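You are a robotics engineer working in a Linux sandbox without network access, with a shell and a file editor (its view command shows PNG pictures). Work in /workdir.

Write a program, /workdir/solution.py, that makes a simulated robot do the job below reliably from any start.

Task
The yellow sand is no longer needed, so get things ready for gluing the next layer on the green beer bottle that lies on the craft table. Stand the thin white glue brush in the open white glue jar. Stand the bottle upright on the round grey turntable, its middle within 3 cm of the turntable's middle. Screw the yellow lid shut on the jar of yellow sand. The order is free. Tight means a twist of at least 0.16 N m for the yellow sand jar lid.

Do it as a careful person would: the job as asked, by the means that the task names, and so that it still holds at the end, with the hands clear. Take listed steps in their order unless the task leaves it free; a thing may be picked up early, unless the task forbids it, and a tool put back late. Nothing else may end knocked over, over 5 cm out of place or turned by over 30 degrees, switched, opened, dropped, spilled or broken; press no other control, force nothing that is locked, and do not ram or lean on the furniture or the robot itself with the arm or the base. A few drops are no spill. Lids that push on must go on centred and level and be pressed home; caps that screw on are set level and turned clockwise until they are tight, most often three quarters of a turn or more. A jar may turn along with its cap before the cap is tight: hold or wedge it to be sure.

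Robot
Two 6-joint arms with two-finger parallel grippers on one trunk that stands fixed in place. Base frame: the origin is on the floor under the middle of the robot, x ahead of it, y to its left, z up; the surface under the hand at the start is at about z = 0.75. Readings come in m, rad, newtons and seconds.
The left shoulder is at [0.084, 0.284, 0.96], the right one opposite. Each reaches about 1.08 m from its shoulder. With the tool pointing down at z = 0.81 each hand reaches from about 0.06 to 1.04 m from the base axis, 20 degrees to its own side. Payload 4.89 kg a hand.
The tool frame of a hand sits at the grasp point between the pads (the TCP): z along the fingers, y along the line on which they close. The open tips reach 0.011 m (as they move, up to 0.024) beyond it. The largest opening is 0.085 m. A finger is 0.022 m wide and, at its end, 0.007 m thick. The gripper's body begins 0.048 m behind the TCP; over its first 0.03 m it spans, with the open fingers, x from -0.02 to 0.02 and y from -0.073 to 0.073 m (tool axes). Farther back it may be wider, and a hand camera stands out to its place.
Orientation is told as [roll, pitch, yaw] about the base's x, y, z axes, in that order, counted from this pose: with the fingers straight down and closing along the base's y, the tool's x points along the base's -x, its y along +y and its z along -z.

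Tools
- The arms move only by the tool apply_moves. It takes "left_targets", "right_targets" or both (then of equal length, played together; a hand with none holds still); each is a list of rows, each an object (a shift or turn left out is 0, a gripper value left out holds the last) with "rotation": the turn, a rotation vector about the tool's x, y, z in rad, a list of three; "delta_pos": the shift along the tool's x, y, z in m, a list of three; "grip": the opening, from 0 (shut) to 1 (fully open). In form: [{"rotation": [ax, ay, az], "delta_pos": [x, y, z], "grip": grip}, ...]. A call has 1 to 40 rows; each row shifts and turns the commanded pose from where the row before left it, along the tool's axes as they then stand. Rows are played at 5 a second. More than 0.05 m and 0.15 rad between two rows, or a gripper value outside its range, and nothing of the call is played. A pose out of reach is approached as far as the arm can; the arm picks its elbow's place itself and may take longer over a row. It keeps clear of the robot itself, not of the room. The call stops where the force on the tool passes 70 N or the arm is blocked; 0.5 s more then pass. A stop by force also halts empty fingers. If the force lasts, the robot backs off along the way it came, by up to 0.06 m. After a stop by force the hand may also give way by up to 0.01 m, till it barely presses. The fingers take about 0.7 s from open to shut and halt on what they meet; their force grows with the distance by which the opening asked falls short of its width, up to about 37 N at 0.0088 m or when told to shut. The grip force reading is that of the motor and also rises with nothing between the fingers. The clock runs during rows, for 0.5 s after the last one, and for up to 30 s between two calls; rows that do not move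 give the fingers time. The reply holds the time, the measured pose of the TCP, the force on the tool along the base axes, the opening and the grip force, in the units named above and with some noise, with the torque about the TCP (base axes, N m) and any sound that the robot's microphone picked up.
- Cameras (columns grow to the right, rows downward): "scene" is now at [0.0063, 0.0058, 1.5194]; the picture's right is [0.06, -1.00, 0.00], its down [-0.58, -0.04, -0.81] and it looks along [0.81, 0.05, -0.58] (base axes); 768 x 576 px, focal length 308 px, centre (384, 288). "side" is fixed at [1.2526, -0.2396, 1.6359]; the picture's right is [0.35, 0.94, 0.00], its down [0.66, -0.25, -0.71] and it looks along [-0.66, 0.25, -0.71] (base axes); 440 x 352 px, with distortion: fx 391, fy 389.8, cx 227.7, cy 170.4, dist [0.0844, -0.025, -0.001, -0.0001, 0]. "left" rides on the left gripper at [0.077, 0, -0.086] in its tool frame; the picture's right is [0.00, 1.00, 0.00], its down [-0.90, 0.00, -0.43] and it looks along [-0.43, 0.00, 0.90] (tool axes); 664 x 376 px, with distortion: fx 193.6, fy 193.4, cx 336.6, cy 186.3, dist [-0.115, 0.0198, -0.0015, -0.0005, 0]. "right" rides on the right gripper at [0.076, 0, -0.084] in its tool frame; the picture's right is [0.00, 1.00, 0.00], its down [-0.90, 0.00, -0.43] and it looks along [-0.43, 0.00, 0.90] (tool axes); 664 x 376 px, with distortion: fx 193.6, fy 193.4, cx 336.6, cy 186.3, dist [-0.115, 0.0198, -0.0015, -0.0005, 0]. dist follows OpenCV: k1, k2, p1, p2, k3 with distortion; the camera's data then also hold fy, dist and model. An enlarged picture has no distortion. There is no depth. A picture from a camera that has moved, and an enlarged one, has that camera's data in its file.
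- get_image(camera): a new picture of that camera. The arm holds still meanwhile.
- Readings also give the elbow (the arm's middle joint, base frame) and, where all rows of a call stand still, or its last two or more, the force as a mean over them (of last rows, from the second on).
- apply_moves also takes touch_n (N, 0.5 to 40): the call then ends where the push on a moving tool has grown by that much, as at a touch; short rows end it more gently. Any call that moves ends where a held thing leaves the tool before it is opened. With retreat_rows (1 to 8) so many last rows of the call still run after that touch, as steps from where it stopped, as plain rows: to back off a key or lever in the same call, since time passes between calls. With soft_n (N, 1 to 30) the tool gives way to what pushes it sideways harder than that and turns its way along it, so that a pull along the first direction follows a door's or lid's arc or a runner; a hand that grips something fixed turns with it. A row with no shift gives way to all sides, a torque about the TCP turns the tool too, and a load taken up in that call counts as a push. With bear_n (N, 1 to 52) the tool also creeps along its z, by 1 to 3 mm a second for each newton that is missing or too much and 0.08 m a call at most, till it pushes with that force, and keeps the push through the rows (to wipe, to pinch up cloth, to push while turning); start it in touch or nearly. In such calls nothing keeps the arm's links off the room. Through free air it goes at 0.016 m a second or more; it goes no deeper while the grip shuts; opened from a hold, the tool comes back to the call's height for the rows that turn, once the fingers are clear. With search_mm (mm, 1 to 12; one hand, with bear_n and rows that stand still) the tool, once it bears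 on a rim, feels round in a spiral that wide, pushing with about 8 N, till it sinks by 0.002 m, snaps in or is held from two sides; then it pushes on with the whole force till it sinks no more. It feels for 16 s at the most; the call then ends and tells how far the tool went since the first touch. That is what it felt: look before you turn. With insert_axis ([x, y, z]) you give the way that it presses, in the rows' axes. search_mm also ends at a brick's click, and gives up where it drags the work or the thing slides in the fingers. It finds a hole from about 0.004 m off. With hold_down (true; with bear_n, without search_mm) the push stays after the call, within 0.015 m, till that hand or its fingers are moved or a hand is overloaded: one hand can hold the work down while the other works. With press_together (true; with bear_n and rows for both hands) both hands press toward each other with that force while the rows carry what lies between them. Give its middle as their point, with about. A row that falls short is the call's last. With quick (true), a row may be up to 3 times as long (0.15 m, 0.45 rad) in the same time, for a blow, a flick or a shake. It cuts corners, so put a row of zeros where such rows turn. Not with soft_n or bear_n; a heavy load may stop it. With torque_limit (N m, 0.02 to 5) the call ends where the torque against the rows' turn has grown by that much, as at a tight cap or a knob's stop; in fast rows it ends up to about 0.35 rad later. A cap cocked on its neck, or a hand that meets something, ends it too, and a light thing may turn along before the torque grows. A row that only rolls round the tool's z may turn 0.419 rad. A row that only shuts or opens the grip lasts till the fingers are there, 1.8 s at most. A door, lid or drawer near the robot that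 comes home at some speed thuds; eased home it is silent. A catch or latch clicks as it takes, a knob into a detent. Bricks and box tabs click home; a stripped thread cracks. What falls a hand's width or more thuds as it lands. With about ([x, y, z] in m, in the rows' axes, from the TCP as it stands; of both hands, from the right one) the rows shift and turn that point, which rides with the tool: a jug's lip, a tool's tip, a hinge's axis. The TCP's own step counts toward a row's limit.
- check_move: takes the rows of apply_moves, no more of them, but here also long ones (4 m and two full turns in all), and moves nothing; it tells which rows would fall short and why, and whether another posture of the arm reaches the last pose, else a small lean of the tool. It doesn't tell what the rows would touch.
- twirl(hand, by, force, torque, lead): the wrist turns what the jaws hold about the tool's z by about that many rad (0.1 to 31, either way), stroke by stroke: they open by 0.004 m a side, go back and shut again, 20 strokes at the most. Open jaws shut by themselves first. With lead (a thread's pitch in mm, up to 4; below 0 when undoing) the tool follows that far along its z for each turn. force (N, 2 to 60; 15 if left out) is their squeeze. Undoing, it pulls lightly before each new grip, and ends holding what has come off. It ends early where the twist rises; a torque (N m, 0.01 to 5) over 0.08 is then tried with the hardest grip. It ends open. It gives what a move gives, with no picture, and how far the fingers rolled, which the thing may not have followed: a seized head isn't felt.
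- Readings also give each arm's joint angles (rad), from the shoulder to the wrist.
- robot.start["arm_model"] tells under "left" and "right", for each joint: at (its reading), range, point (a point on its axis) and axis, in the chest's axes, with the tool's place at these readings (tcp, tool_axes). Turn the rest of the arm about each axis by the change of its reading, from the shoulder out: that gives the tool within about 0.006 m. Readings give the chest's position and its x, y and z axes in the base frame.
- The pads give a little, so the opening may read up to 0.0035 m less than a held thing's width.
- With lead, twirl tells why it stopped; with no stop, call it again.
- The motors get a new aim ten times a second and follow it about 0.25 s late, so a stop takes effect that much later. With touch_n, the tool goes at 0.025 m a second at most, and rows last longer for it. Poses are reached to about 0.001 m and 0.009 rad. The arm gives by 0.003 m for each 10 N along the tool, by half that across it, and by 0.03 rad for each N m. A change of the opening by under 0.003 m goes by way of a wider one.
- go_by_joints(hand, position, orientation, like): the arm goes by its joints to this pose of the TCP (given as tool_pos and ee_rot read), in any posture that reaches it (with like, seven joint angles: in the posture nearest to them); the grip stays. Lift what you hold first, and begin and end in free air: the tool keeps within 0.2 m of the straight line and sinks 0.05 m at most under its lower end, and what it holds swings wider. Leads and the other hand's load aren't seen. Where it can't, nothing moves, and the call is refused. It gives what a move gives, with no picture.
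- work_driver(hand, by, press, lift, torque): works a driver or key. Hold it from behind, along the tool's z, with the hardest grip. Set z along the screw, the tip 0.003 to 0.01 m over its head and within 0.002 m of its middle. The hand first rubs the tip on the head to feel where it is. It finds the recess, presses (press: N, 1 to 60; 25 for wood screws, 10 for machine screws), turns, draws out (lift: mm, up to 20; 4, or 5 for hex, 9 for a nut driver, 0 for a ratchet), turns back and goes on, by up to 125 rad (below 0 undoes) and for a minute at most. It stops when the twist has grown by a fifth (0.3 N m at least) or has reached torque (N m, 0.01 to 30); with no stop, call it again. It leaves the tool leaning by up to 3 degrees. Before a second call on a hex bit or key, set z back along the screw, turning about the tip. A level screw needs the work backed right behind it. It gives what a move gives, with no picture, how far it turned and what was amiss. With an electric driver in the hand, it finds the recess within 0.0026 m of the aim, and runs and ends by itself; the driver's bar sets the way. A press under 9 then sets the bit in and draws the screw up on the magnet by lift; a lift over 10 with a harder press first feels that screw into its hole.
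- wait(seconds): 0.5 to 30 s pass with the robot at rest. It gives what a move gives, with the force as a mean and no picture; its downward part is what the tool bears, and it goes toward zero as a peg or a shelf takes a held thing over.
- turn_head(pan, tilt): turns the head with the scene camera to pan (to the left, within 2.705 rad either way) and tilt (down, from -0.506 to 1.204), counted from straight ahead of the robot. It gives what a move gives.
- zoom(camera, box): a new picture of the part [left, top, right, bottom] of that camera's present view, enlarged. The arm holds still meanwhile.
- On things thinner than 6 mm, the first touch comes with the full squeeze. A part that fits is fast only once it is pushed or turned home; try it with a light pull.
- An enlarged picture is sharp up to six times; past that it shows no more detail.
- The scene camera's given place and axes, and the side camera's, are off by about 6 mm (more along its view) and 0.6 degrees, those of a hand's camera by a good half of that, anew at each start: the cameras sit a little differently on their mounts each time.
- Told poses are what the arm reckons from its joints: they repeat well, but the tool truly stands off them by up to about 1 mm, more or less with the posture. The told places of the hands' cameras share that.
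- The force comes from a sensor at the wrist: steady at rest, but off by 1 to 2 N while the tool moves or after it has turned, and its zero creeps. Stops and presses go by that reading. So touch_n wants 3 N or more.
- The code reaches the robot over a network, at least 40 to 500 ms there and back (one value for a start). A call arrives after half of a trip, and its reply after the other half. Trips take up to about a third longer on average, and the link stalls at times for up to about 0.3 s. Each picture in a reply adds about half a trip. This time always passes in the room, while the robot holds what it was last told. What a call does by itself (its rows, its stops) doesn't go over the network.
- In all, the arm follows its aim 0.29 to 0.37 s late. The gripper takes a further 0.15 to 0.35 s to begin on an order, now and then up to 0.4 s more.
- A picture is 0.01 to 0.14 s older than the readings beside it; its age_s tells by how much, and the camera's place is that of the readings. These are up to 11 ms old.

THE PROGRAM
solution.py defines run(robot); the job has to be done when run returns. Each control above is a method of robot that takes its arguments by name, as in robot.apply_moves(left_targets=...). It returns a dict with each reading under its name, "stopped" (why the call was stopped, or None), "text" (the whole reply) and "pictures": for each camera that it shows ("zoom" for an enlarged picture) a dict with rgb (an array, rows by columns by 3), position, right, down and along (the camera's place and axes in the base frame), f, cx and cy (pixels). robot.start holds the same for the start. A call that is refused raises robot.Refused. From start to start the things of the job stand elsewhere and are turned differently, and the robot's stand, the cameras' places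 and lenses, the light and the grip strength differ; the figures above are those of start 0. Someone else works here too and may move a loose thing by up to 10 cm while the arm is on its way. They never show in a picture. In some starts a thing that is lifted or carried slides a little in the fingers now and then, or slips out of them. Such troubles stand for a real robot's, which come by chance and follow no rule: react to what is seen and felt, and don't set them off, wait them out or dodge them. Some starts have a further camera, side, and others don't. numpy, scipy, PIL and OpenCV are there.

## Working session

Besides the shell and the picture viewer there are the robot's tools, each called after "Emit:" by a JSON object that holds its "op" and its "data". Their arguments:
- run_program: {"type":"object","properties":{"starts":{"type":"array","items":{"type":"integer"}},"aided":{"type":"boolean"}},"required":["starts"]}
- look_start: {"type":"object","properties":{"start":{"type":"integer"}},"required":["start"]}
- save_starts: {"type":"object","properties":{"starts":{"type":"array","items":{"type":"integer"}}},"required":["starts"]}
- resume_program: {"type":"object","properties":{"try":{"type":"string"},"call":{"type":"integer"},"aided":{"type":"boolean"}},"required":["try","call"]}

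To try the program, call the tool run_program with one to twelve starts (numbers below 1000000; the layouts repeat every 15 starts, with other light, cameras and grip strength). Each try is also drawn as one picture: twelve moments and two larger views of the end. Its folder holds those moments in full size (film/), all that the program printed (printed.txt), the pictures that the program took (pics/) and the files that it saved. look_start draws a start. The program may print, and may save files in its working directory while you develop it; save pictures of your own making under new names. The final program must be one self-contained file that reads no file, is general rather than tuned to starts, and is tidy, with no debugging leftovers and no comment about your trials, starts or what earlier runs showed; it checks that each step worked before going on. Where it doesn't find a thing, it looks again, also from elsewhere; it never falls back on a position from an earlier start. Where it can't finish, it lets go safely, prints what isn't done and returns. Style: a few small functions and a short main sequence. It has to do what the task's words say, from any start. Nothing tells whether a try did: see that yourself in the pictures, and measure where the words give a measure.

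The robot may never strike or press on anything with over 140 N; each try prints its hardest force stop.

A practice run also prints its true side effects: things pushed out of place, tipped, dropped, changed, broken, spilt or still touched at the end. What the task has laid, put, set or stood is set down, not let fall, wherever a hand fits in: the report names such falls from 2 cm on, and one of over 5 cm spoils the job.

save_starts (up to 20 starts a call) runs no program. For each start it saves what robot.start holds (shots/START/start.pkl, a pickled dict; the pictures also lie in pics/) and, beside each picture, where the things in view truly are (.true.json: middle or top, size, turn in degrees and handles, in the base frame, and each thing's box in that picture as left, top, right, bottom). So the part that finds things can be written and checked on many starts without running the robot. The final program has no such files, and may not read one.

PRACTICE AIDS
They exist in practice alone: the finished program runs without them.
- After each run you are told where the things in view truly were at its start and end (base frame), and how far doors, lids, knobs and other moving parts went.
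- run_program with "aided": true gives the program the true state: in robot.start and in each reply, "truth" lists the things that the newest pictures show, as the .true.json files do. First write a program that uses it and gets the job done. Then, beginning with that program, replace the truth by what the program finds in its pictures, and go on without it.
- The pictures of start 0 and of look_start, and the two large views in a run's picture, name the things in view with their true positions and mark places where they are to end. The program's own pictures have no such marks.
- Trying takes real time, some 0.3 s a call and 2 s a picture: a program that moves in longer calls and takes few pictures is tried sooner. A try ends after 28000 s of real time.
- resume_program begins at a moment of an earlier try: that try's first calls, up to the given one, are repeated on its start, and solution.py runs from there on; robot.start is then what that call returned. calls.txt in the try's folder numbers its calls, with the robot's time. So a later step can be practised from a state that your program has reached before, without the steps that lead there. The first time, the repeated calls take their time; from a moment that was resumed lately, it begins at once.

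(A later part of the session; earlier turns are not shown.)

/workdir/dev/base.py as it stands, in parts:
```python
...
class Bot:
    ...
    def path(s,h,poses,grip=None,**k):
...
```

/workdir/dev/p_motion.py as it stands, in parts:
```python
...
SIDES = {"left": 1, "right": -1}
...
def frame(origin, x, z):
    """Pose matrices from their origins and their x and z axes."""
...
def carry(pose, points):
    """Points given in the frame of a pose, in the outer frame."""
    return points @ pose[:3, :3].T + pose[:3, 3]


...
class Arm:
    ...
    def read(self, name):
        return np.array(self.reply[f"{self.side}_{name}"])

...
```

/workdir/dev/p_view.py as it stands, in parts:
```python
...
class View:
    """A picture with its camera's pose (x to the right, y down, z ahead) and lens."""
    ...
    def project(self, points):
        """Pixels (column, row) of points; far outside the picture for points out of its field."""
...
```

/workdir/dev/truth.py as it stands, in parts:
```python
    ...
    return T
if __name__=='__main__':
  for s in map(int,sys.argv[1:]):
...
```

```bash
cd /workdir; cat dev/p_view.py; cat dev/t_phys.py
```

```text
# ---------------------------------------------------------------- pictures

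class View:
    """A picture with its camera's pose (x to the right, y down, z ahead) and lens."""

    def __init__(self, camera, picture, mount=np.eye(4)):
        self.camera, self.rgb = camera, picture["rgb"]
        self.told = frame(picture["position"], unit(picture["right"]), unit(picture["along"]))
        self.pose = self.told @ mount
        self.focal = np.array([picture["f"], picture.get("fy", picture["f"])])
        self.centre = np.array([picture["cx"], picture["cy"]]) - 0.5
        self.dist = picture.get("dist", np.zeros(5))

    def local(self, points):
        return (points - self.pose[:3, 3]) @ self.pose[:3, :3]

    def project(self, points):
        """Pixels (column, row) of points; far outside the picture for points out of its field."""
        x, y, z = np.moveaxis(self.local(points), -1, 0)
        depth = np.maximum(z, 1e-6)
        x, y = x / depth, y / depth
        r2, (k1, k2, p1, p2, k3) = np.minimum(x * x + y * y, 9.0), self.dist
        scale = 1 + r2 * (k1 + r2 * (k2 + r2 * k3))
        bent = np.stack([x * scale + 2 * p1 * x * y + p2 * (r2 + 2 * x * x), y * scale + 2 * p2 * x * y + p1 * (r2 + 2 * y * y)], -1)
        return np.where((r2 < 9.0)[..., None], bent * self.focal + self.centre, -1e4)

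    def sample(self, image, points, outside=np.nan):
        """The values of an image of this view at points in space."""
        pixels = self.project(points).astype(np.float32).reshape(len(points), -1, 2)
        values = cv2.remap(image.astype(np.float32), pixels, None, cv2.INTER_LINEAR, borderValue=(outside,) * 4)
        return values.reshape(points.shape[:-1] + image.shape[2:])


def plane(height, cell, area=AREA):
    """A grid of points on a level plane."""
    x, y = np.meshgrid(*(np.arange(low, high, cell) for low, high in np.transpose(area)), indexing="ij")
    return np.stack([x, y, np.full_like(x, height)], -1)

import pickle, time
np.set_printoptions(precision=3,suppress=True,linewidth=200)
def ball(x,y,z,r): return [x,y,z,r]
def column(x,y,top,r): return [[x,y,top-r,r]]
def known_room(d):
    B=column(.578,.404,.843,.034)+column(.545,.495,.875,.048)+column(.8,-.005,.85,.036)+column(.815,-.095,.81,.03)+column(.55,.005,.831,.025)+column(.558,-.09,.831,.025)+column(.677,-.076,.835,.04)+column(.545,-.435,.85,.015)
    B+=column(.54,-.188,.975,.03)+column(.58,-.18,.975,.03)+column(.873,.105,.83,.025)
    r=Room(np.zeros((len(Room.XS),len(Room.YS)))).plus(np.array(B)+[*d,0,0])
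    H=r.heights; X,Y=np.meshgrid(Room.XS-d[0],Room.YS-d[1],indexing='ij')
    H[(abs(X-.585)<.085)&(abs(Y+.58)<.11)]=.925
    H[np.hypot(X-.635,Y+.305)<.09]=.812; H[np.hypot(X-.846,Y-.343)<.117]=.772
    return Room(H)
def bottle_balls(T):
    s=np.array([.037,.07,.1,.13,.16,.2,.23,.26]); r=np.array([.038]*5+[.025,.02,.018])
    return np.c_[carry(T,s[:,None]*UP),r]
def plan_bottle(room,foot,axis,goal):
    out=[]
    for side,flip,tilt,lean in product(SIDES,(1,-1),(0.3,),(0,-0.25,0.25)):
        s=0.135
        z=np.array([-np.cos(tilt),0,-np.sin(tilt)]); x=flip*np.array([-np.sin(tilt),0,np.cos(tilt)])
        rel=frame(s*UP-0.002*z,x,z)
        lying=frame(foot,UP,axis)@motion(turn=lean*UP); g=lying@rel
        c1=room.clearance(side,straight(motion(-0.12*g[:3,2])@g,g),0.085)
        load=bottle_balls(np.linalg.inv(rel))
        for az in np.arange(0,6.28,0.2618):
            p=frame(goal,level(az),UP)@rel
            c2=room.clearance(side,np.concatenate([straight(motion(0.05*UP)@p,p),straight(p,motion(-0.1*p[:3,2])@p)]),0.085)
            if min(c1,c2)>0:
                c3,P=best_route(room,side,motion(0.05*UP)@g,motion(0.06*UP)@p,0.075,load)
                out.append((min(c1,c2,c3),c1,c2,c3,side,flip,lean,round(np.degrees(az)-180),len(P),g,p,load))
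    return sorted(out,key=lambda o:-o[0])
def run(robot):
    room=known_room((0,0)); arms={s:Arm(robot,s) for s in SIDES}; pics={}
    def shot(tag,cam,box=None,name=None):
        r=robot.zoom(camera=cam,box=box) if box else robot.get_image(camera=cam)
        pics[tag]=r['pictures']['zoom' if box else cam]
        print(tag,[(t['centre'],t['yaw'],t['tilt']) for t in r.get('truth',[]) if t['name']==name])
    def show(a,tag): print(tag,a.reply['t'],a.read('tool_pos'),a.read('force'),a.read('torque'),a.read('width'),a.read('grasp_force'),[k for k in a.reply if not k.startswith(('left','right','chest','head'))][3:])
    for a in arms.values(): a.park(room)
    robot.turn_head(pan=0,tilt=0.8)
    axis=level(np.radians(122.)); foot=np.array([.614,.24,.7875])-0.139*axis
    c=plan_bottle(room,foot,axis,np.array([.635,-.305,.812]))[0]; print(c[:9])
    a=arms[c[4]]; g,p,load=c[9:]
    a.travel(room,motion(-0.12*g[:3,2])@g); shot('b_hover',a.side); shot('fingers',a.side,[222,190,452,320])
    a.go(g,0.01); show(a,'at'); a.grip(0); show(a,'grip'); shot('b_grip',a.side,name='beer bottle'); a.load=load
    a.shift(0.05*UP,0.01); show(a,'lift'); shot('b_lift',a.side,name='beer bottle')
    a.travel(room,motion(0.06*UP)@p); show(a,'over'); shot('b_over',a.side,name='beer bottle'); shot('b_scene','scene',[400,160,640,340],name='beer bottle')
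    a.shift(-0.045*UP,0.01); print(a.feel(-0.03*UP)); show(a,'down')
    a.grip(0.085); a.load=NO_BALLS; show(a,'open'); a.shift(-0.1*p[:3,2],0.01); shot('b_done',a.side,name='beer bottle')
    room=room.plus(bottle_balls(frame(np.array([.635,-.305,.812]),level(0.),UP))); a.park(room)
    a=arms['left']; axis=level(np.radians(70.)); tip=np.array([.693,.432,.754])-0.0915*axis
    tilt=0.7; best=[]
    for flip in (1,-1):
        z=np.array([-np.cos(tilt),0,-np.sin(tilt)]); x=flip*np.array([-np.sin(tilt),0,np.cos(tilt)])
        corner=0.0238*z+0.011*np.array([-np.sin(tilt),0,np.cos(tilt)])
        rel=frame(0.125*UP+[-0.003,0,0]-corner,x,z); g=frame(tip,UP,axis)@rel
        c1=room.clearance('left',straight(motion(0.08*UP)@g,g),0.03)
        for az in np.arange(0,6.28,0.2618):
            p=frame(np.array([.578,.404,.757]),level(az),UP)@rel
            c2=room.clearance('left',straight(motion(0.12*UP)@p,p),0.03)
            best.append((min(c1,c2),c1,c2,flip,np.degrees(az)-180,g,p,rel))
    c=max(best,key=lambda b:b[0]+0.01*b[2]); print(c[:5]); g,p,rel=c[5:]
    a.grip(0.03); a.travel(room,motion(0.08*UP)@g); shot('r_hover','left')
    a.shift(-0.07*UP,0.01); print(a.feel(-0.015*UP)); show(a,'touch'); a.shift(0.001*UP); a.grip(0); show(a,'grip'); shot('r_grip','left',name='glue brush')
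    a.load=np.c_[carry(np.linalg.inv(rel),np.linspace(0,0.18,10)[:,None]*UP),[0.005]*10]
    a.shift(0.05*UP,0.01); shot('r_lift','left',name='glue brush')
    a.travel(room,motion(0.12*UP)@p); shot('r_over','left',name='glue brush'); shot('r_scene','scene',[180,200,380,350],name='glue brush')
    a.shift(-0.03*UP,0.01)
    for k in range(11):
        t=a.feel(-0.01*UP,3); show(a,'in')
        if t: break
    shot('r_in','left',name='glue brush')
    a.grip(0.03); a.load=NO_BALLS; a.shift(-0.08*p[:3,2],0.01); shot('r_done','left',name='glue brush')
    a.park(room); shot('end','scene',[164,108,604,438],name='glue brush')
    pickle.dump(pics,open('pics.pkl','wb'))
```

Emit:
{"op": "run_program", "data": {"starts": [0], "aided": true}}

```text
start 0: the program ran to its end; ended at 121 s after 52 calls; force stops 0; side effects: none; picture: runs/009_start0/film.png
truly, at the start (base frame, m): glue brush middle [0.693, 0.432, 0.754], turned -110.0 degrees; glue jar middle [0.578, 0.404, 0.797], turned 90.0 degrees; beer bottle middle [0.614, 0.24, 0.787], turned -148.0 degrees; banding wheel top [0.635, -0.305, 0.812], turned 90.0 degrees; yellow sand jar middle [0.873, 0.105, 0.789], turned -78.0 degrees; small spray bottle trigger middle [0.59, -0.179, 0.93], turned to -0.0 degrees (shut 0.0, open 20.0); pink paint tube cap middle [0.565, 0.473, 0.845], turned 37.0 degrees; paint bottle cap middle [0.55, 0.487, 0.85], turned 60.0 degrees; paint bottle cap middle [0.539, 0.507, 0.862], turned 110.0 degrees; purple paint tube cap middle [0.515, 0.486, 0.845], turned -67.0 degrees; white paint tube cap middle [0.575, 0.509, 0.846], turned 108.0 degrees; red sand jar lid middle [0.558, -0.09, 0.826], turned 87.0 degrees; pink paint tube middle [0.562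, 0.476, 0.8], turned 37.0 degrees; small spray bottle middle [0.56, -0.185, 0.862], turned -170.0 degrees; purple paint tube middle [0.521, 0.489, 0.801], turned -67.0 degrees; paint bottle middle [0.55, 0.487, 0.804], turned 60.0 degrees
truly, at the end (base frame, m): glue brush middle [0.578, 0.421, 0.844], turned -92.0 degrees; glue jar middle [0.578, 0.404, 0.797], turned 90.0 degrees; beer bottle middle [0.636, -0.305, 0.951], turned 134.0 degrees; banding wheel top [0.635, -0.305, 0.812], turned 90.0 degrees; yellow sand jar middle [0.873, 0.105, 0.789], turned -78.0 degrees; paint bottle cap middle [0.539, 0.507, 0.862], turned 110.0 degrees; spares drawer middle [0.591, -0.529, 0.867], slid to 0.0 (shut 0.0, open 0.095); mini drawer chest middle [0.585, -0.58, 0.835], turned 90.0 degrees; purple paint tube cap middle [0.515, 0.486, 0.845], turned -67.0 degrees; paint bottle cap middle [0.55, 0.487, 0.85], turned 60.0 degrees; white paint tube cap middle [0.575, 0.509, 0.846], turned 108.0 degrees; pink paint tube cap middle [0.565, 0.473, 0.845], turned 37.0 degrees; paint bottle middle [0.539, 0.507, 0.81], turned 110.0 degrees; purple paint tube middle [0.521, 0.489, 0.801], turned -67.0 degrees; corks drawer middle [0.591, -0.631, 0.785], slid to 0.0 (shut 0.0, open 0.095); white paint tube middle [0.57, 0.507, 0.801], turned 108.0 degrees
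truly, parts that move: small spray bottle trigger turns from 0 (shut) to 20 (open) degrees: -0 at the start, -0 to -0 on the way, -0 at the end; banding wheel plate turns from 0 (shut) to 360 (open) degrees: -0 at the start, -0 to -0 on the way, 0 at the end; spares drawer slides from 0 (shut) to 95 (open) mm: 0 at the start, 0 to 0 on the way, 0 at the end; dial turns from 0 (shut) to 355 (open) degrees: 0 at the start, 0 to 0 on the way, 0 at the end; sticks drawer slides from 0 (shut) to 95 (open) mm: 0 at the start, 0 to 0 on the way, 0 at the end; corks drawer slides from 0 (shut) to 95 (open) mm: 0 at the start, 0 to 0 on the way, 0 at the end
.1 ['truth', 'pictures']
grip 27.0 [0.615 0.236 0.79 ] [-4.4  3.2 -0.2] [-0.39 -0.65 -0.12] 0.0762 36.6 ['truth', 'pictures']
b_grip [([0.614, 0.24, 0.787], -148.0, 90)]
lift 29.1 [0.615 0.236 0.839] [-4.5  3.4 -5.2] [-0.34 -0.63 -0.15] 0.0762 35.9 ['truth', 'pictures']
b_lift [([0.613, 0.24, 0.837], -148.0, 90)]
over 44.0 [ 0.633 -0.305  1.008] [-3.  -0.1 -2.5] [ 0.    0.12 -0.05] 0.0755 35.0 ['truth', 'pictures']
b_over [([0.635, -0.305, 1.009], 134.0, 0)]
b_scene [([0.635, -0.305, 1.009], 134.0, 0)]
True
down 48.5 [ 0.634 -0.305  0.949] [ 0.2  0.1 -4.1] [-0.01  0.05 -0.02] 0.0755 35.2 ['stopped in row 9 (right hand)', 'truth', 'pictures']
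open 49.6 [ 0.634 -0.305  0.95 ] [ 0.3 -0.1 -0.2] [ 0.02 -0.02  0.02] 0.0851 0.1 ['truth', 'pictures']
b_done [([0.636, -0.305, 0.951], 134.0, 0)]
(np.float64(0.021648400548476242), np.float64(0.03879638148877066), np.float64(0.021648400548476242), 1, np.float64(45.00052614787427))
r_hover []
True
touch 73.3 [0.705 0.47  0.775] [0.1 0.8 0.6] [-0.12  0.02 -0.02] 0.0294 0.1 ['stopped in row 8 (left hand)', 'truth', 'pictures']
grip 75.8 [0.705 0.47  0.776] [0.3 0.2 0. ] [-0.04  0.02 -0.06] 0.0064 35.8 ['truth', 'pictures']
r_grip [([0.692, 0.432, 0.754], -108.0, 1)]
r_lift [([0.692, 0.432, 0.804], -108.0, 1)]
r_over [([0.579, 0.404, 0.97], -92.0, 89)]
r_scene [([0.579, 0.404, 0.97], -92.0, 89)]
in 89.9 [0.563 0.389 0.97 ] [-0.2 -0.1 -0.1] [ 0.01  0.01 -0.01] 0.0064 35.6 ['truth', 'pictures']
in 91.8 [0.562 0.389 0.96 ] [ 0.3  0.5 -0.7] [-0.01 -0.02 -0.03] 0.0064 35.5 ['truth', 'pictures']
in 93.8 [0.562 0.389 0.95 ] [ 0.  -0.2  0.9] [-0.07  0.06  0.02] 0.0064 35.7 ['truth', 'pictures']
in 95.7 [0.562 0.389 0.939] [-0.2 -0.2 -0.1] [ 0.03 -0.01  0.  ] 0.0064 35.7 ['truth', 'pictures']
in 97.6 [0.562 0.389 0.929] [0.2 0.3 0.1] [-0.05  0.03 -0.01] 0.0064 35.2 ['truth', 'pictures']
in 99.5 [0.563 0.389 0.919] [-0.7  0.5 -0.6] [-0.01 -0.12 -0.1 ] 0.0064 35.3 ['truth', 'pictures']
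in 101.5 [0.562 0.389 0.909] [1.2 0.1 0.5] [-0.06  0.15  0.09] 0.0064 35.3 ['truth', 'pictures']
in 103.4 [0.562 0.389 0.899] [ 0.2 -0.3 -0.5] [ 0.07 -0.02  0.03] 0.0064 35.5 ['truth', 'pictures']
in 105.3 [0.562 0.389 0.889] [-0.7 -0.5 -0.8] [ 0.12 -0.12 -0.02] 0.0064 35.6 ['truth', 'pictures']
in 106.7 [0.562 0.389 0.885] [ 0.3 -0.3  2.9] [-0.1   0.1   0.04] 0.0064 35.7 ['stopped in row 4 (left hand)', 'truth', 'pictures']
r_in [([0.578, 0.404, 0.845], -107.0, 89)]
r_done [([0.578, 0.421, 0.844], -92.0, 80)]
end [([0.578, 0.421, 0.844], -92.0, 80)]
```

View /workdir/start0/pics/000_scene.png

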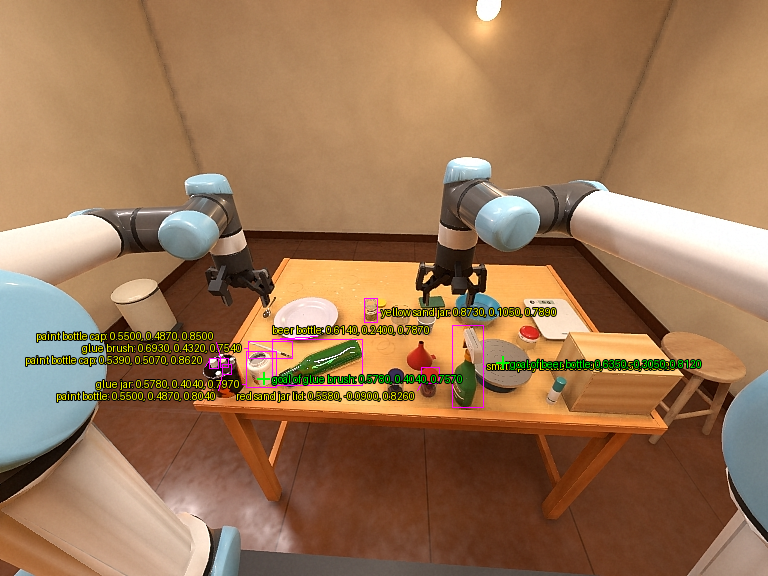

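View /workdir/runs/009_start0/film.png

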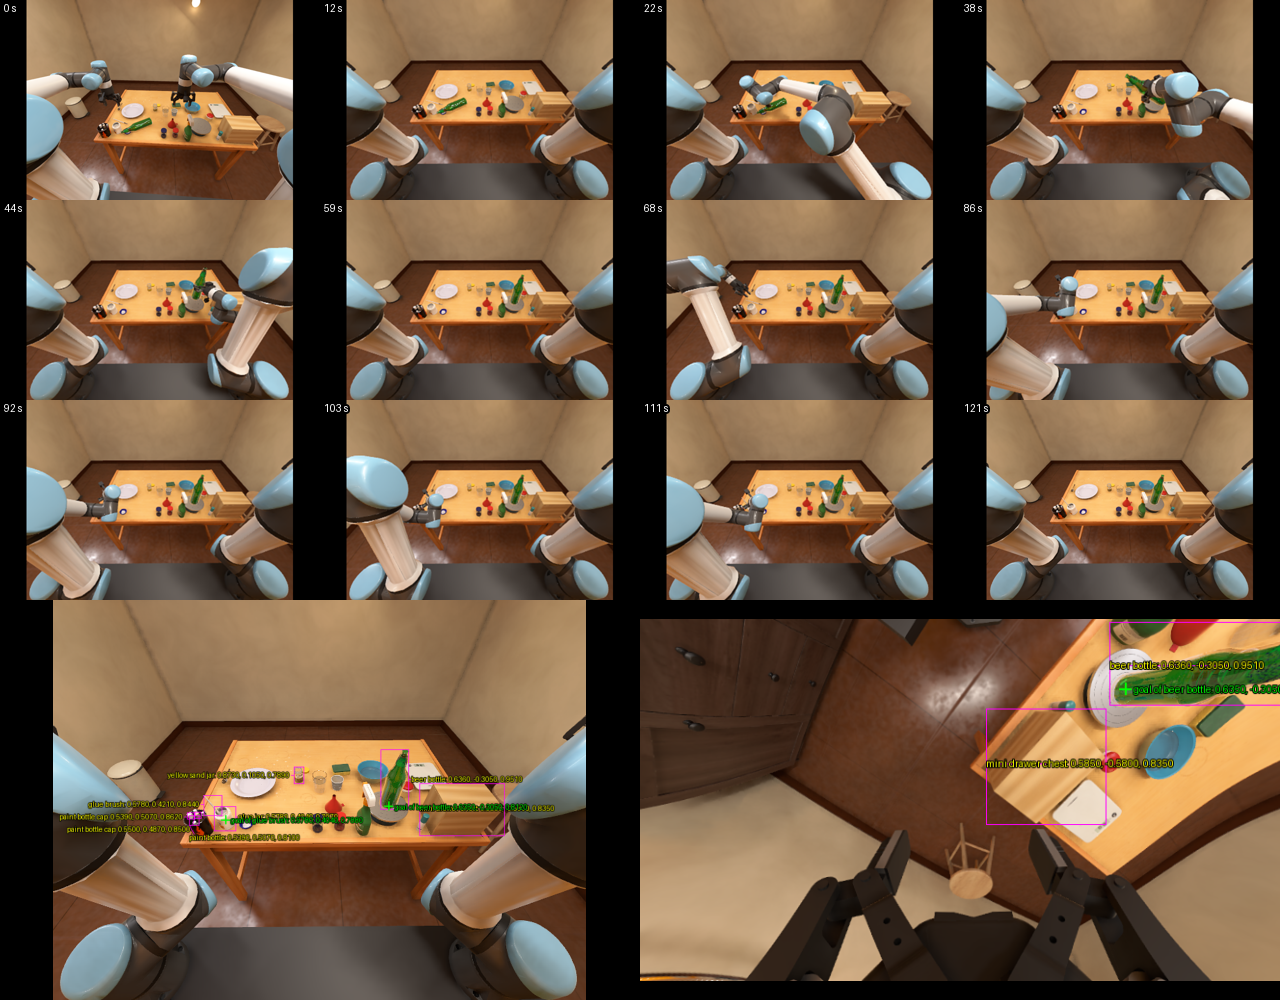

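```bash
cd /workdir; head -8 runs/009_start0/printed.txt | cut -c1-250; ls runs/009_start0/pics; cat dev/mont.py
```

```text
(np.float64(0.030325811973620515), np.float64(0.07185748706187334), np.float64(0.03078566164437334), np.float64(0.030325811973620515), 'right', -1, -0.25, 15, 66)
b_hover []
fingers []
at 25.0 [0.615 0.236 0.789] [-4.3  3.2 -0.3] [-0.42 -0.63 -0.12] 0.0851 0.1 ['truth', 'pictures']
grip 27.0 [0.615 0.236 0.79 ] [-4.4  3.2 -0.2] [-0.39 -0.65 -0.12] 0.0762 36.6 ['truth', 'pictures']
b_grip [([0.614, 0.24, 0.787], -148.0, 90)]
lift 29.1 [0.615 0.236 0.839] [-4.5  3.4 -5.2] [-0.34 -0.63 -0.15] 0.0762 35.9 ['truth', 'pictures']
b_lift [([0.613, 0.24, 0.837], -148.0, 90)]
000_left.json
000_left.png
000_right.json
000_right.png
000_scene.json
000_scene.png
000_side.json
000_side.png
008_right.json
008_right.png
009_zoom.json
009_zoom.png
013_right.json
013_right.png
015_right.json
015_right.png
020_right.json
020_right.png
021_zoom.json
021_zoom.png
027_right.json
027_right.png
033_left.json
033_left.png
039_left.json
039_left.png
041_left.json
041_left.png
044_left.json
044_left.png
045_zoom.json
045_zoom.png
060_left.json
060_left.png
064_left.json
064_left.png
068_zoom.json
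068_zoom.png
import pickle,sys,numpy as np,cv2
from PIL import Image
ims=[]
for s in range(15):
    st=pickle.load(open(f'/workdir/shots/{s}/start.pkl','rb'))
    im=st['pictures']['scene']['rgb'][220:480,130:700]
    im=cv2.resize(im,None,fx=1.7,fy=1.7,interpolation=cv2.INTER_CUBIC)
    cv2.putText(im,str(s),(10,30),0,1,(255,255,0),2)
    ims.append(im)
ims.append(ims[0]*0)
for k in range(0,16,4):
    Image.fromarray(np.vstack([np.hstack(ims[k:k+2]),np.hstack(ims[k+2:k+4])])).save(f'/workdir/out/m{k//4}.png')
```

```bash
cd /workdir; cat > dev/grid.py <<'E'
import sys,cv2,numpy as np
from PIL import Image
def grid(ims,cols,out,w=664,labels=None):
    ts=[]
    for i,im in enumerate(ims):
        if isinstance(im,str): im=np.array(Image.open(im).convert('RGB'))
        im=np.nan_to_num(im).clip(0,255).astype(np.uint8)
        if im.ndim==2: im=np.dstack([im]*3)
        im=cv2.resize(im,(w,int(round(im.shape[0]*w/im.shape[1]))),interpolation=cv2.INTER_AREA if w<im.shape[1] else cv2.INTER_CUBIC)
        if labels: cv2.putText(im,str(labels[i]),(4,16),0,0.5,(0,0,0),3); cv2.putText(im,str(labels[i]),(4,16),0,0.5,(255,255,0),1)
        ts.append(im)
    rows=[]
    for k in range(0,len(ts),cols):
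        r=ts[k:k+cols]; h=max(t.shape[0] for t in r)
        r=[np.pad(t,((0,h-t.shape[0]),(0,0),(0,0))) for t in r]
        while len(r)<cols: r.append(r[0]*0)
        rows.append(np.hstack(r))
    Image.fromarray(np.vstack(rows)).save(out)
if __name__=='__main__':
    fs=sys.argv[4:]; grid(fs,int(sys.argv[2]),sys.argv[1],int(sys.argv[3]),[f.split('/')[-1][:-4] for f in fs])
E
P=runs/009_start0/pics; python dev/grid.py out/a.png 2 664 $P/008_right.png $P/009_zoom.png $P/013_right.png $P/020_right.png $P/021_zoom.png $P/027_right.png;  python dev/grid.py out/b.png 2 664 $P/033_left.png $P/039_left.png $P/041_left.png $P/044_left.png $P/060_left.png $P/064_left.png $P/045_zoom.png $P/068_zoom.png
```

```text
(no output)
```

View /workdir/out/a.png

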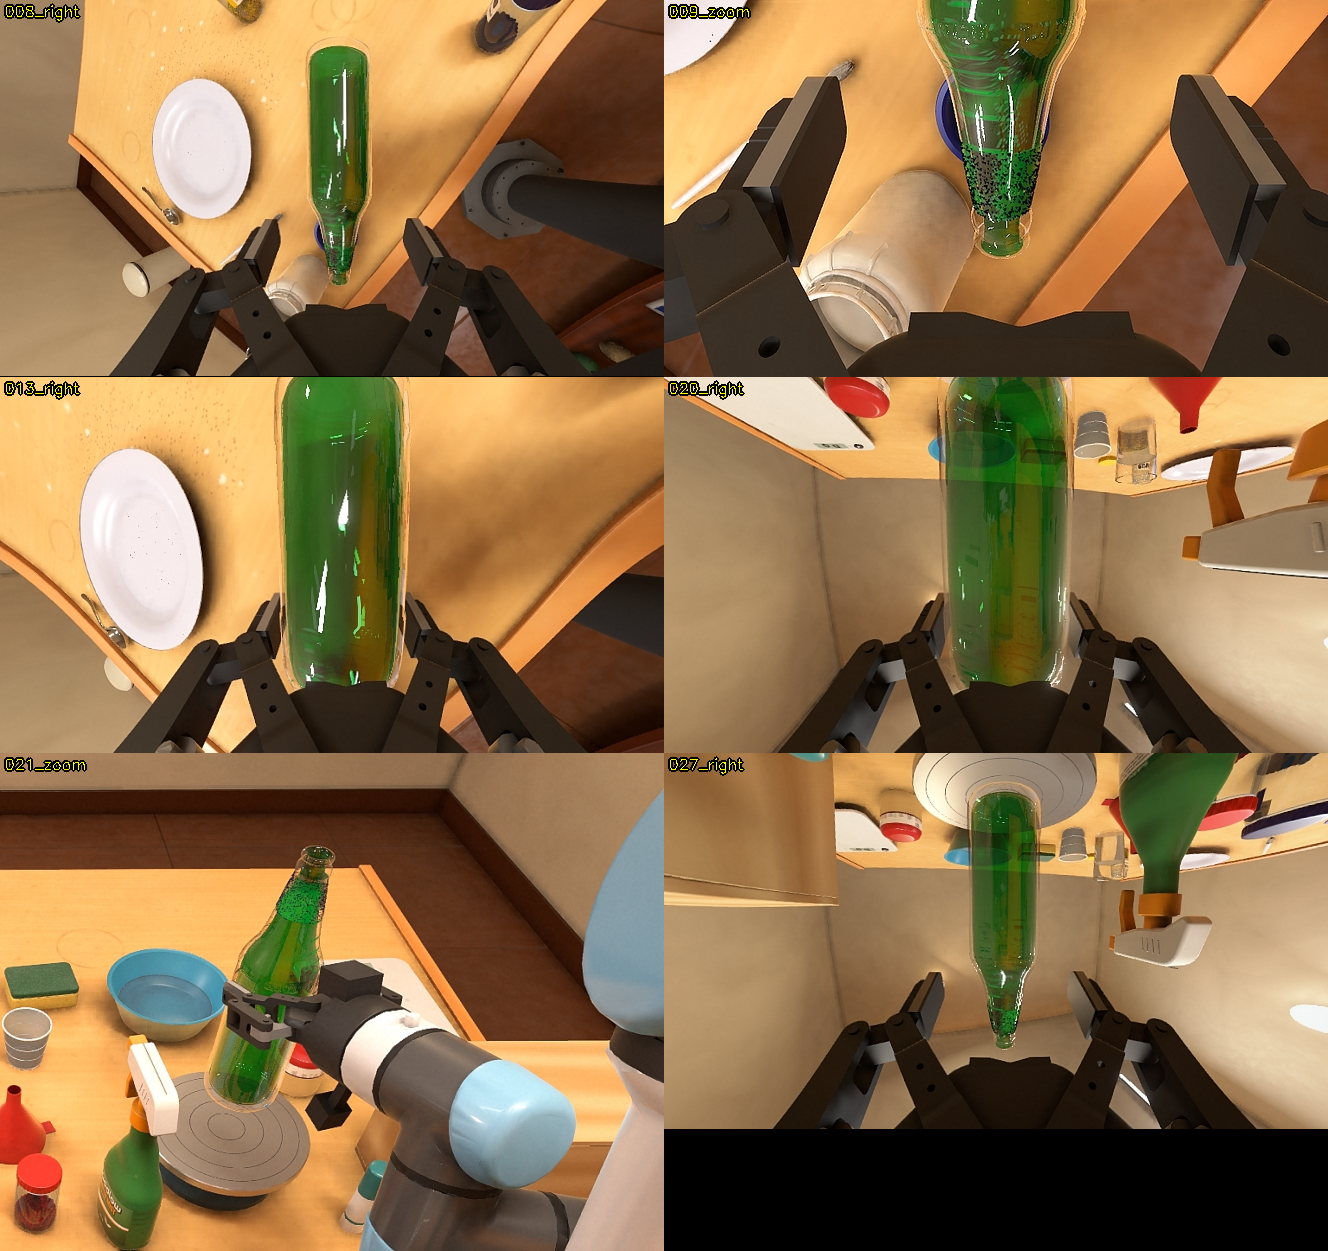

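View /workdir/out/b.png

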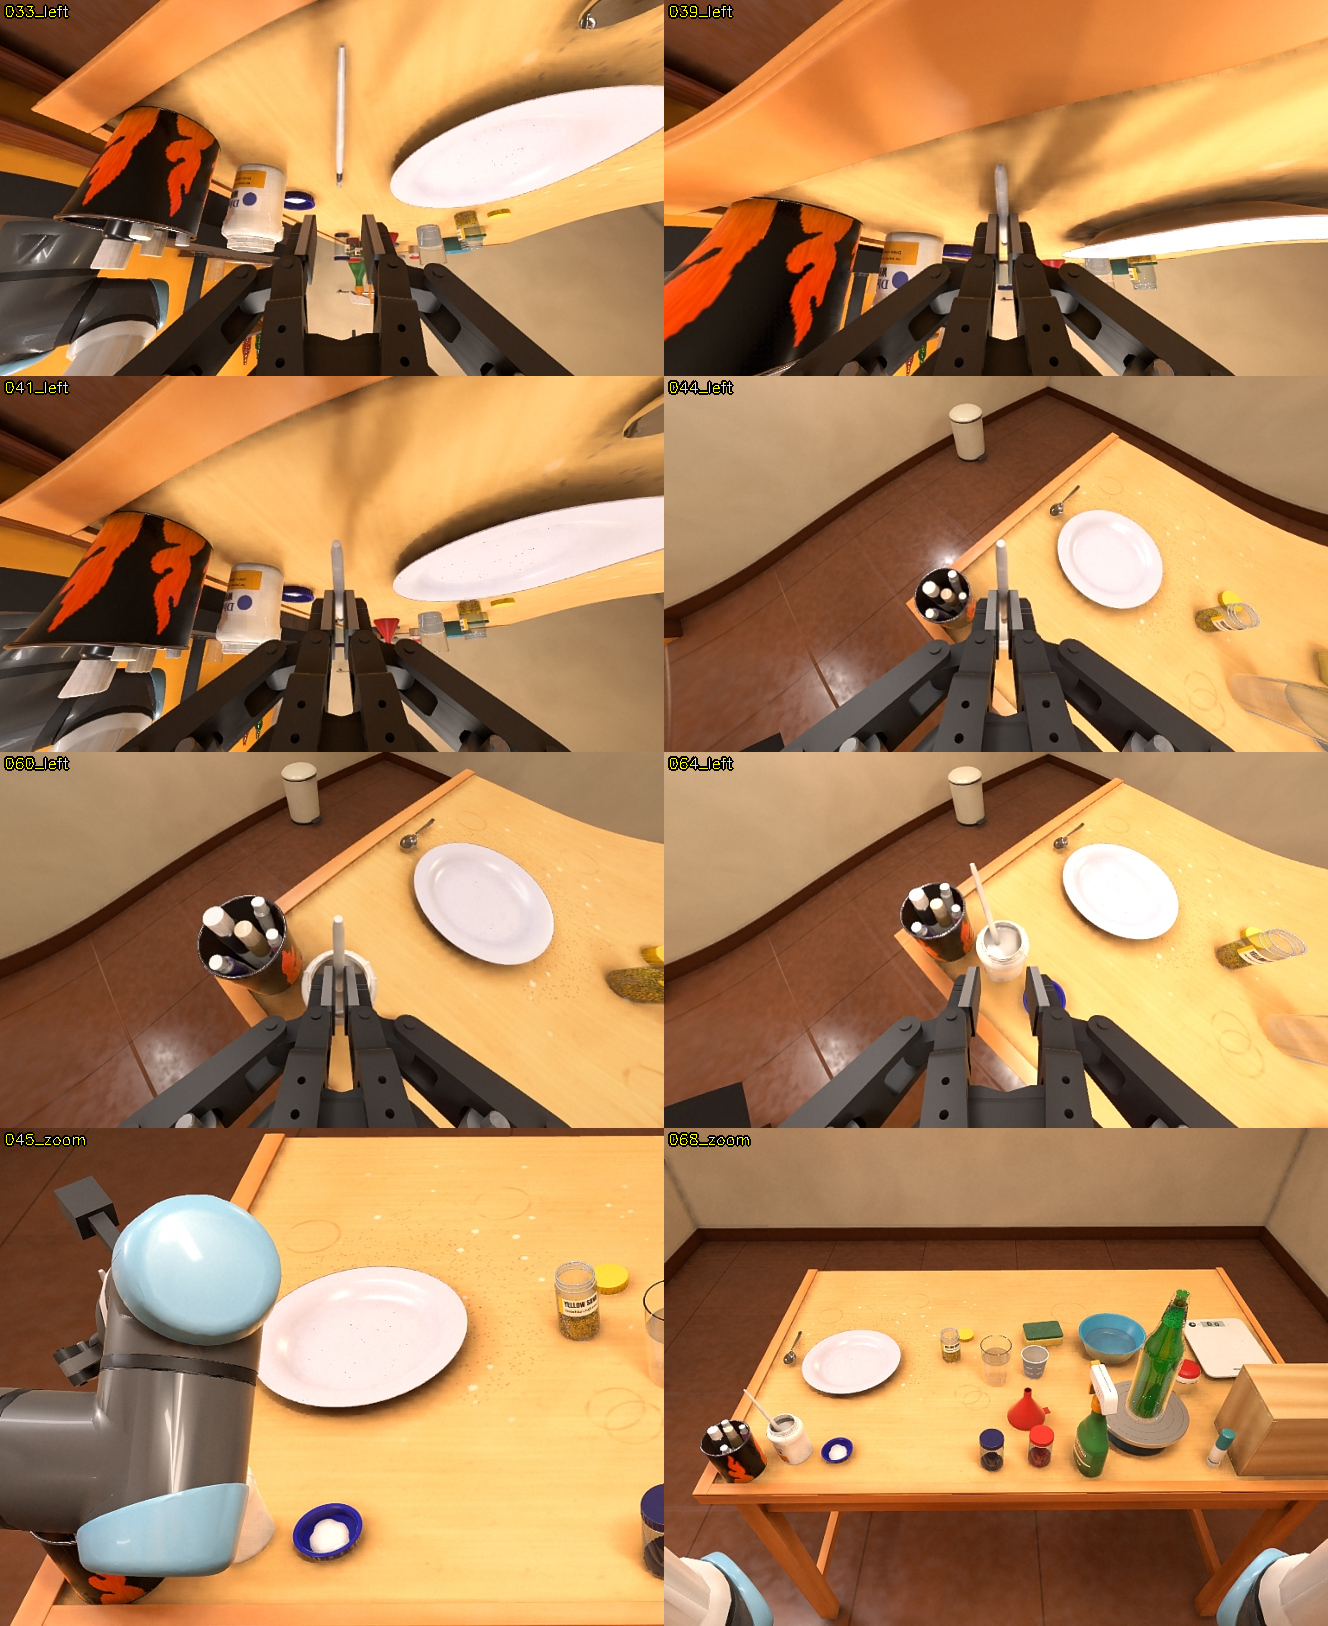

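```bash
cd /workdir; cat > dev/c1.py <<'E'
import pickle,sys
exec(open('dev/p_motion.py').read()); exec(open('dev/p_view.py').read())
sys.path.insert(0,'dev'); from grid import grid
P=pickle.load(open('runs/009_start0/pics.pkl','rb'))
p=P['fingers']; print({k:v for k,v in p.items() if k!='rgb'})
im=p['rgb']
a=cv2.resize(im[50:300,0:220],None,fx=3,fy=3,interpolation=cv2.INTER_CUBIC); b=cv2.resize(im[50:300,444:664],None,fx=3,fy=3,interpolation=cv2.INTER_CUBIC)
f=lambda x:255*(x/255.)**0.6
grid([f(a),f(b)],2,'out/a.png',660)
st=pickle.load(open('shots/0/start.pkl','rb')); print({k:v for k,v in st['pictures']['right'].items() if k!='rgb'})
for s in range(15):
    st=pickle.load(open(f'shots/{s}/start.pkl','rb'))
    for side in SIDES:
        t=Rotation.from_euler("xyz", st[side+"_ee_rot"]).as_matrix(); T=frame(np.array(st[side+'_tool_pos']),-t[:,0],-t[:,2])
        v=View(side,st['pictures'][side]); M=np.linalg.inv(T)@v.told
        print(s,side,(M[:3,3]*1000).round(1),np.degrees(Rotation.from_matrix(M[:3,:3]).as_euler('xyz')).round(2),v.focal.round(1),v.centre.round(1),st[side+'_width'])
E
python dev/c1.py
```

```text
{'position': array([0.5761, 0.1991, 0.9991]), 'right': array([-0.8222, -0.5135, -0.2456]), 'down': array([-0.5538,  0.8214,  0.1369]), 'along': array([ 0.1314,  0.2485, -0.9597]), 'f': 501.5, 'cx': 330.0, 'cy': -9.8, 'age_s': 0.104}
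{'position': array([ 0.4743, -0.1047,  1.1805]), 'right': array([3.0e-04, 1.0e+00, 1.1e-03]), 'down': array([ 9.017e-01, -7.000e-04,  4.325e-01]), 'along': array([ 4.325e-01,  8.000e-04, -9.017e-01]), 'f': 193.6, 'cx': 336.6, 'cy': 186.3, 'fy': 193.4, 'dist': array([-0.115 ,  0.0198, -0.0015, -0.0005,  0.    ]), 'model': 'radial', 'age_s': 0.1}
0 left [ 77.6  -0.1 -86. ] [-2.552e+01 -3.000e-02  9.004e+01] [193.6 193.4] [336.1 185.8] 0.0851
0 right [ 76.2   1.1 -85.2] [-2.562e+01 -5.000e-02  9.002e+01] [193.6 193.4] [336.1 185.8] 0.0851
1 left [ 77.4  -0.1 -86.1] [-2.556e+01 -5.000e-02  8.995e+01] [193.6 193.4] [336.1 185.8] 0.0851
1 right [ 77.2   0.4 -86.9] [-2.554e+01  3.000e-02  8.992e+01] [193.6 193.4] [336.1 185.8] 0.0851
2 left [ 76.7   0.6 -86. ] [-2.541e+01 -5.000e-02  9.000e+01] [193.6 193.4] [336.1 185.8] 0.0853
2 right [ 76.   -0.1 -87.2] [-25.39  -0.09  90.  ] [193.6 193.4] [336.1 185.8] 0.0853
3 left [ 76.2  -0.4 -86. ] [-2.545e+01  9.000e-02  9.009e+01] [193.6 193.4] [336.1 185.8] 0.0851
3 right [ 77.4  -0.6 -87. ] [-25.54   0.12  90.05] [193.6 193.4] [336.1 185.8] 0.0851
4 left [ 76.   -0.8 -85.9] [-2.547e+01  6.000e-02  8.994e+01] [193.6 193.4] [336.1 185.8] 0.0853
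4 right [ 77.8  -0.7 -87.6] [-25.47  -0.    89.96] [193.6 193.4] [336.1 185.8] 0.0853
5 left [ 77.5  -0.4 -86.1] [-2.542e+01  6.000e-02  9.009e+01] [193.6 193.4] [336.1 185.8] 0.0853
5 right [ 77.4   1.2 -87.6] [-2.545e+01  8.000e-02  9.005e+01] [193.6 193.4] [336.1 185.8] 0.0853
6 left [ 77.2   0.6 -86.1] [-2.555e+01 -1.000e-02  9.000e+01] [193.6 193.4] [336.1 185.8] 0.0851
6 right [ 75.7   0.5 -87.5] [-2.555e+01  2.000e-02  9.006e+01] [193.6 193.4] [336.1 185.8] 0.0851
7 left [ 77.5   0.1 -85.9] [-2.550e+01  5.000e-02  9.006e+01] [193.6 193.4] [336.1 185.8] 0.0853
7 right [ 76.6   0.8 -87.2] [-2.549e+01  6.000e-02  9.008e+01] [193.6 193.4] [336.1 185.8] 0.0853
8 left [ 76.5   0.3 -85.9] [-25.48   0.    90.08] [193.6 193.4] [336.1 185.8] 0.0852
8 right [ 76.2  -0.9 -87.2] [-25.5   0.   90.1] [193.6 193.4] [336.1 185.8] 0.0852
9 left [ 77.1   0.8 -86.1] [-25.49   0.14  90.01] [193.6 193.4] [336.1 185.8] 0.0852
9 right [ 75.7   0.6 -87.1] [-25.47   0.13  89.99] [193.6 193.4] [336.1 185.8] 0.0852
10 left [ 76.4  -0.7 -86.4] [-25.46  -0.13  89.94] [193.6 193.4] [336.1 185.8] 0.0851
10 right [ 78.   -0.1 -87.3] [-2.553e+01 -8.000e-02  8.994e+01] [193.6 193.4] [336.1 185.8] 0.0851
11 left [ 75.6   0.  -86. ] [-2.540e+01  2.000e-02  9.011e+01] [193.6 193.4] [336.1 185.8] 0.0853
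11 right [ 76.6  -1.3 -87.9] [-2.543e+01 -4.000e-02  9.012e+01] [193.6 193.4] [336.1 185.8] 0.0853
12 left [ 77.2  -0.5 -85.9] [-2.551e+01  3.000e-02  9.005e+01] [193.6 193.4] [336.1 185.8] 0.0853
12 right [ 77.3   0.9 -86.7] [-2.555e+01 -2.000e-02  9.009e+01] [193.6 193.4] [336.1 185.8] 0.0853
13 left [ 75.8   0.  -86. ] [-2.551e+01 -1.000e-02  8.993e+01] [193.6 193.4] [336.1 185.8] 0.0851
13 right [ 76.4  -1.3 -87.5] [-2.548e+01  2.000e-02  8.995e+01] [193.6 193.4] [336.1 185.8] 0.0851
14 left [ 76.9  -0.7 -86.2] [-2.536e+01  3.000e-02  8.994e+01] [193.6 193.4] [336.1 185.8] 0.0852
14 right [ 77.9   0.4 -87.3] [-2.540e+01 -2.000e-02  8.992e+01] [193.6 193.4] [336.1 185.8] 0.0852
```

View /workdir/out/a.png

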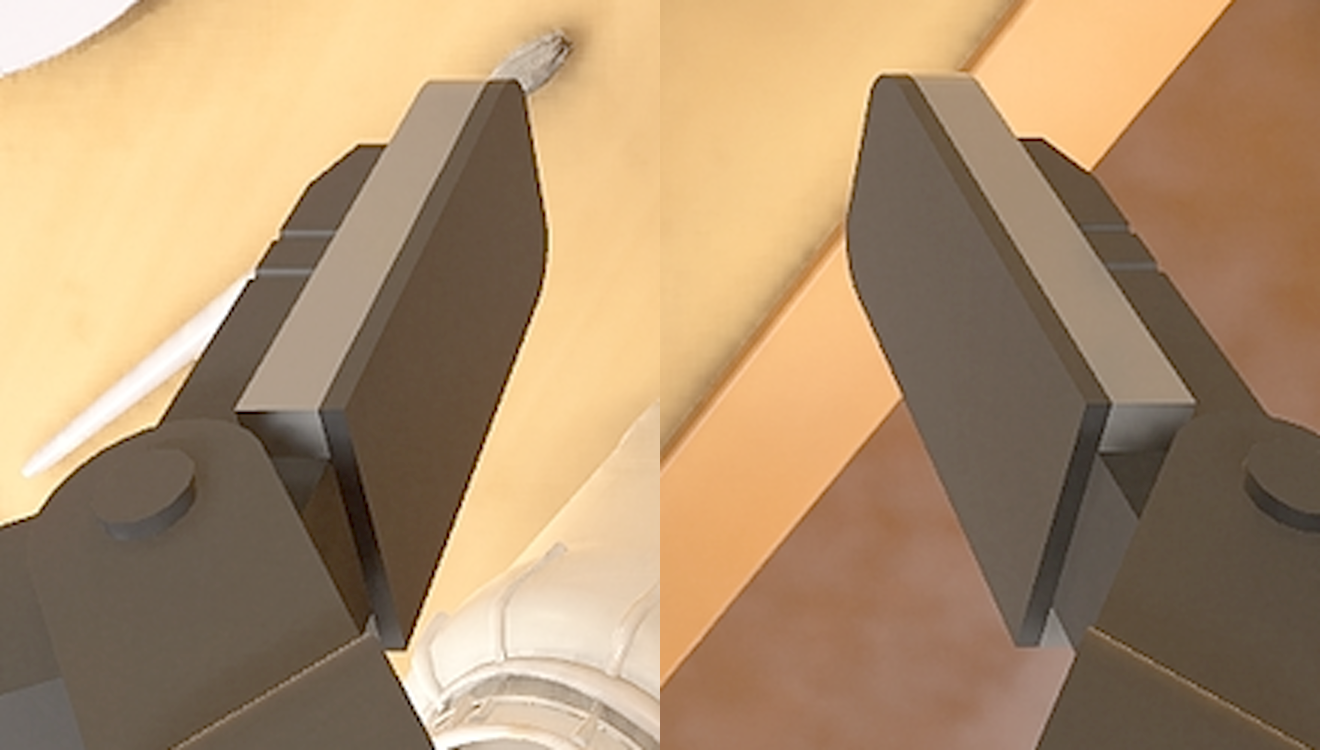

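```bash
cd /workdir; cat > dev/c2.py <<'E'
import pickle,sys
exec(open('dev/p_motion.py').read()); exec(open('dev/p_view.py').read())
sys.path.insert(0,'dev'); from grid import grid
ims=[];lab=[]
for s in (0,1,2,3,4,5):
    st=pickle.load(open(f'shots/{s}/start.pkl','rb'))
    for side in SIDES:
        t=Rotation.from_euler("xyz", st[side+"_ee_rot"]).as_matrix(); T=frame(np.array(st[side+'_tool_pos']),-t[:,0],-t[:,2])
        v=View(side,st['pictures'][side]); im=cv2.resize(v.rgb[195:330,210:465],None,fx=4,fy=4,interpolation=cv2.INTER_CUBIC)
        im=(255*(im/255.)**0.6).astype(np.uint8)
        for sg in (-1,1):
            L=np.array([[.011,.0495,-.0265],[.011,.0495,.011],[.011,.0425,.011],[-.011,.0425,.011],[-.011,.0425,-.0265],[.011,.0425,-.0265],[.011,.0425,.011]])*[1,sg,1]
            px=(v.project(carry(T,L))-[210,195]+.5)*4-.5
            cv2.polylines(im,[np.round(px*16).astype(np.int32)],False,(0,255,0),1,cv2.LINE_AA,4)
        ims.append(im); lab.append(f'{s} {side}')
grid(ims,3,'out/a.png',480,lab)
E
python dev/c2.py
```

```text
(no output)
```

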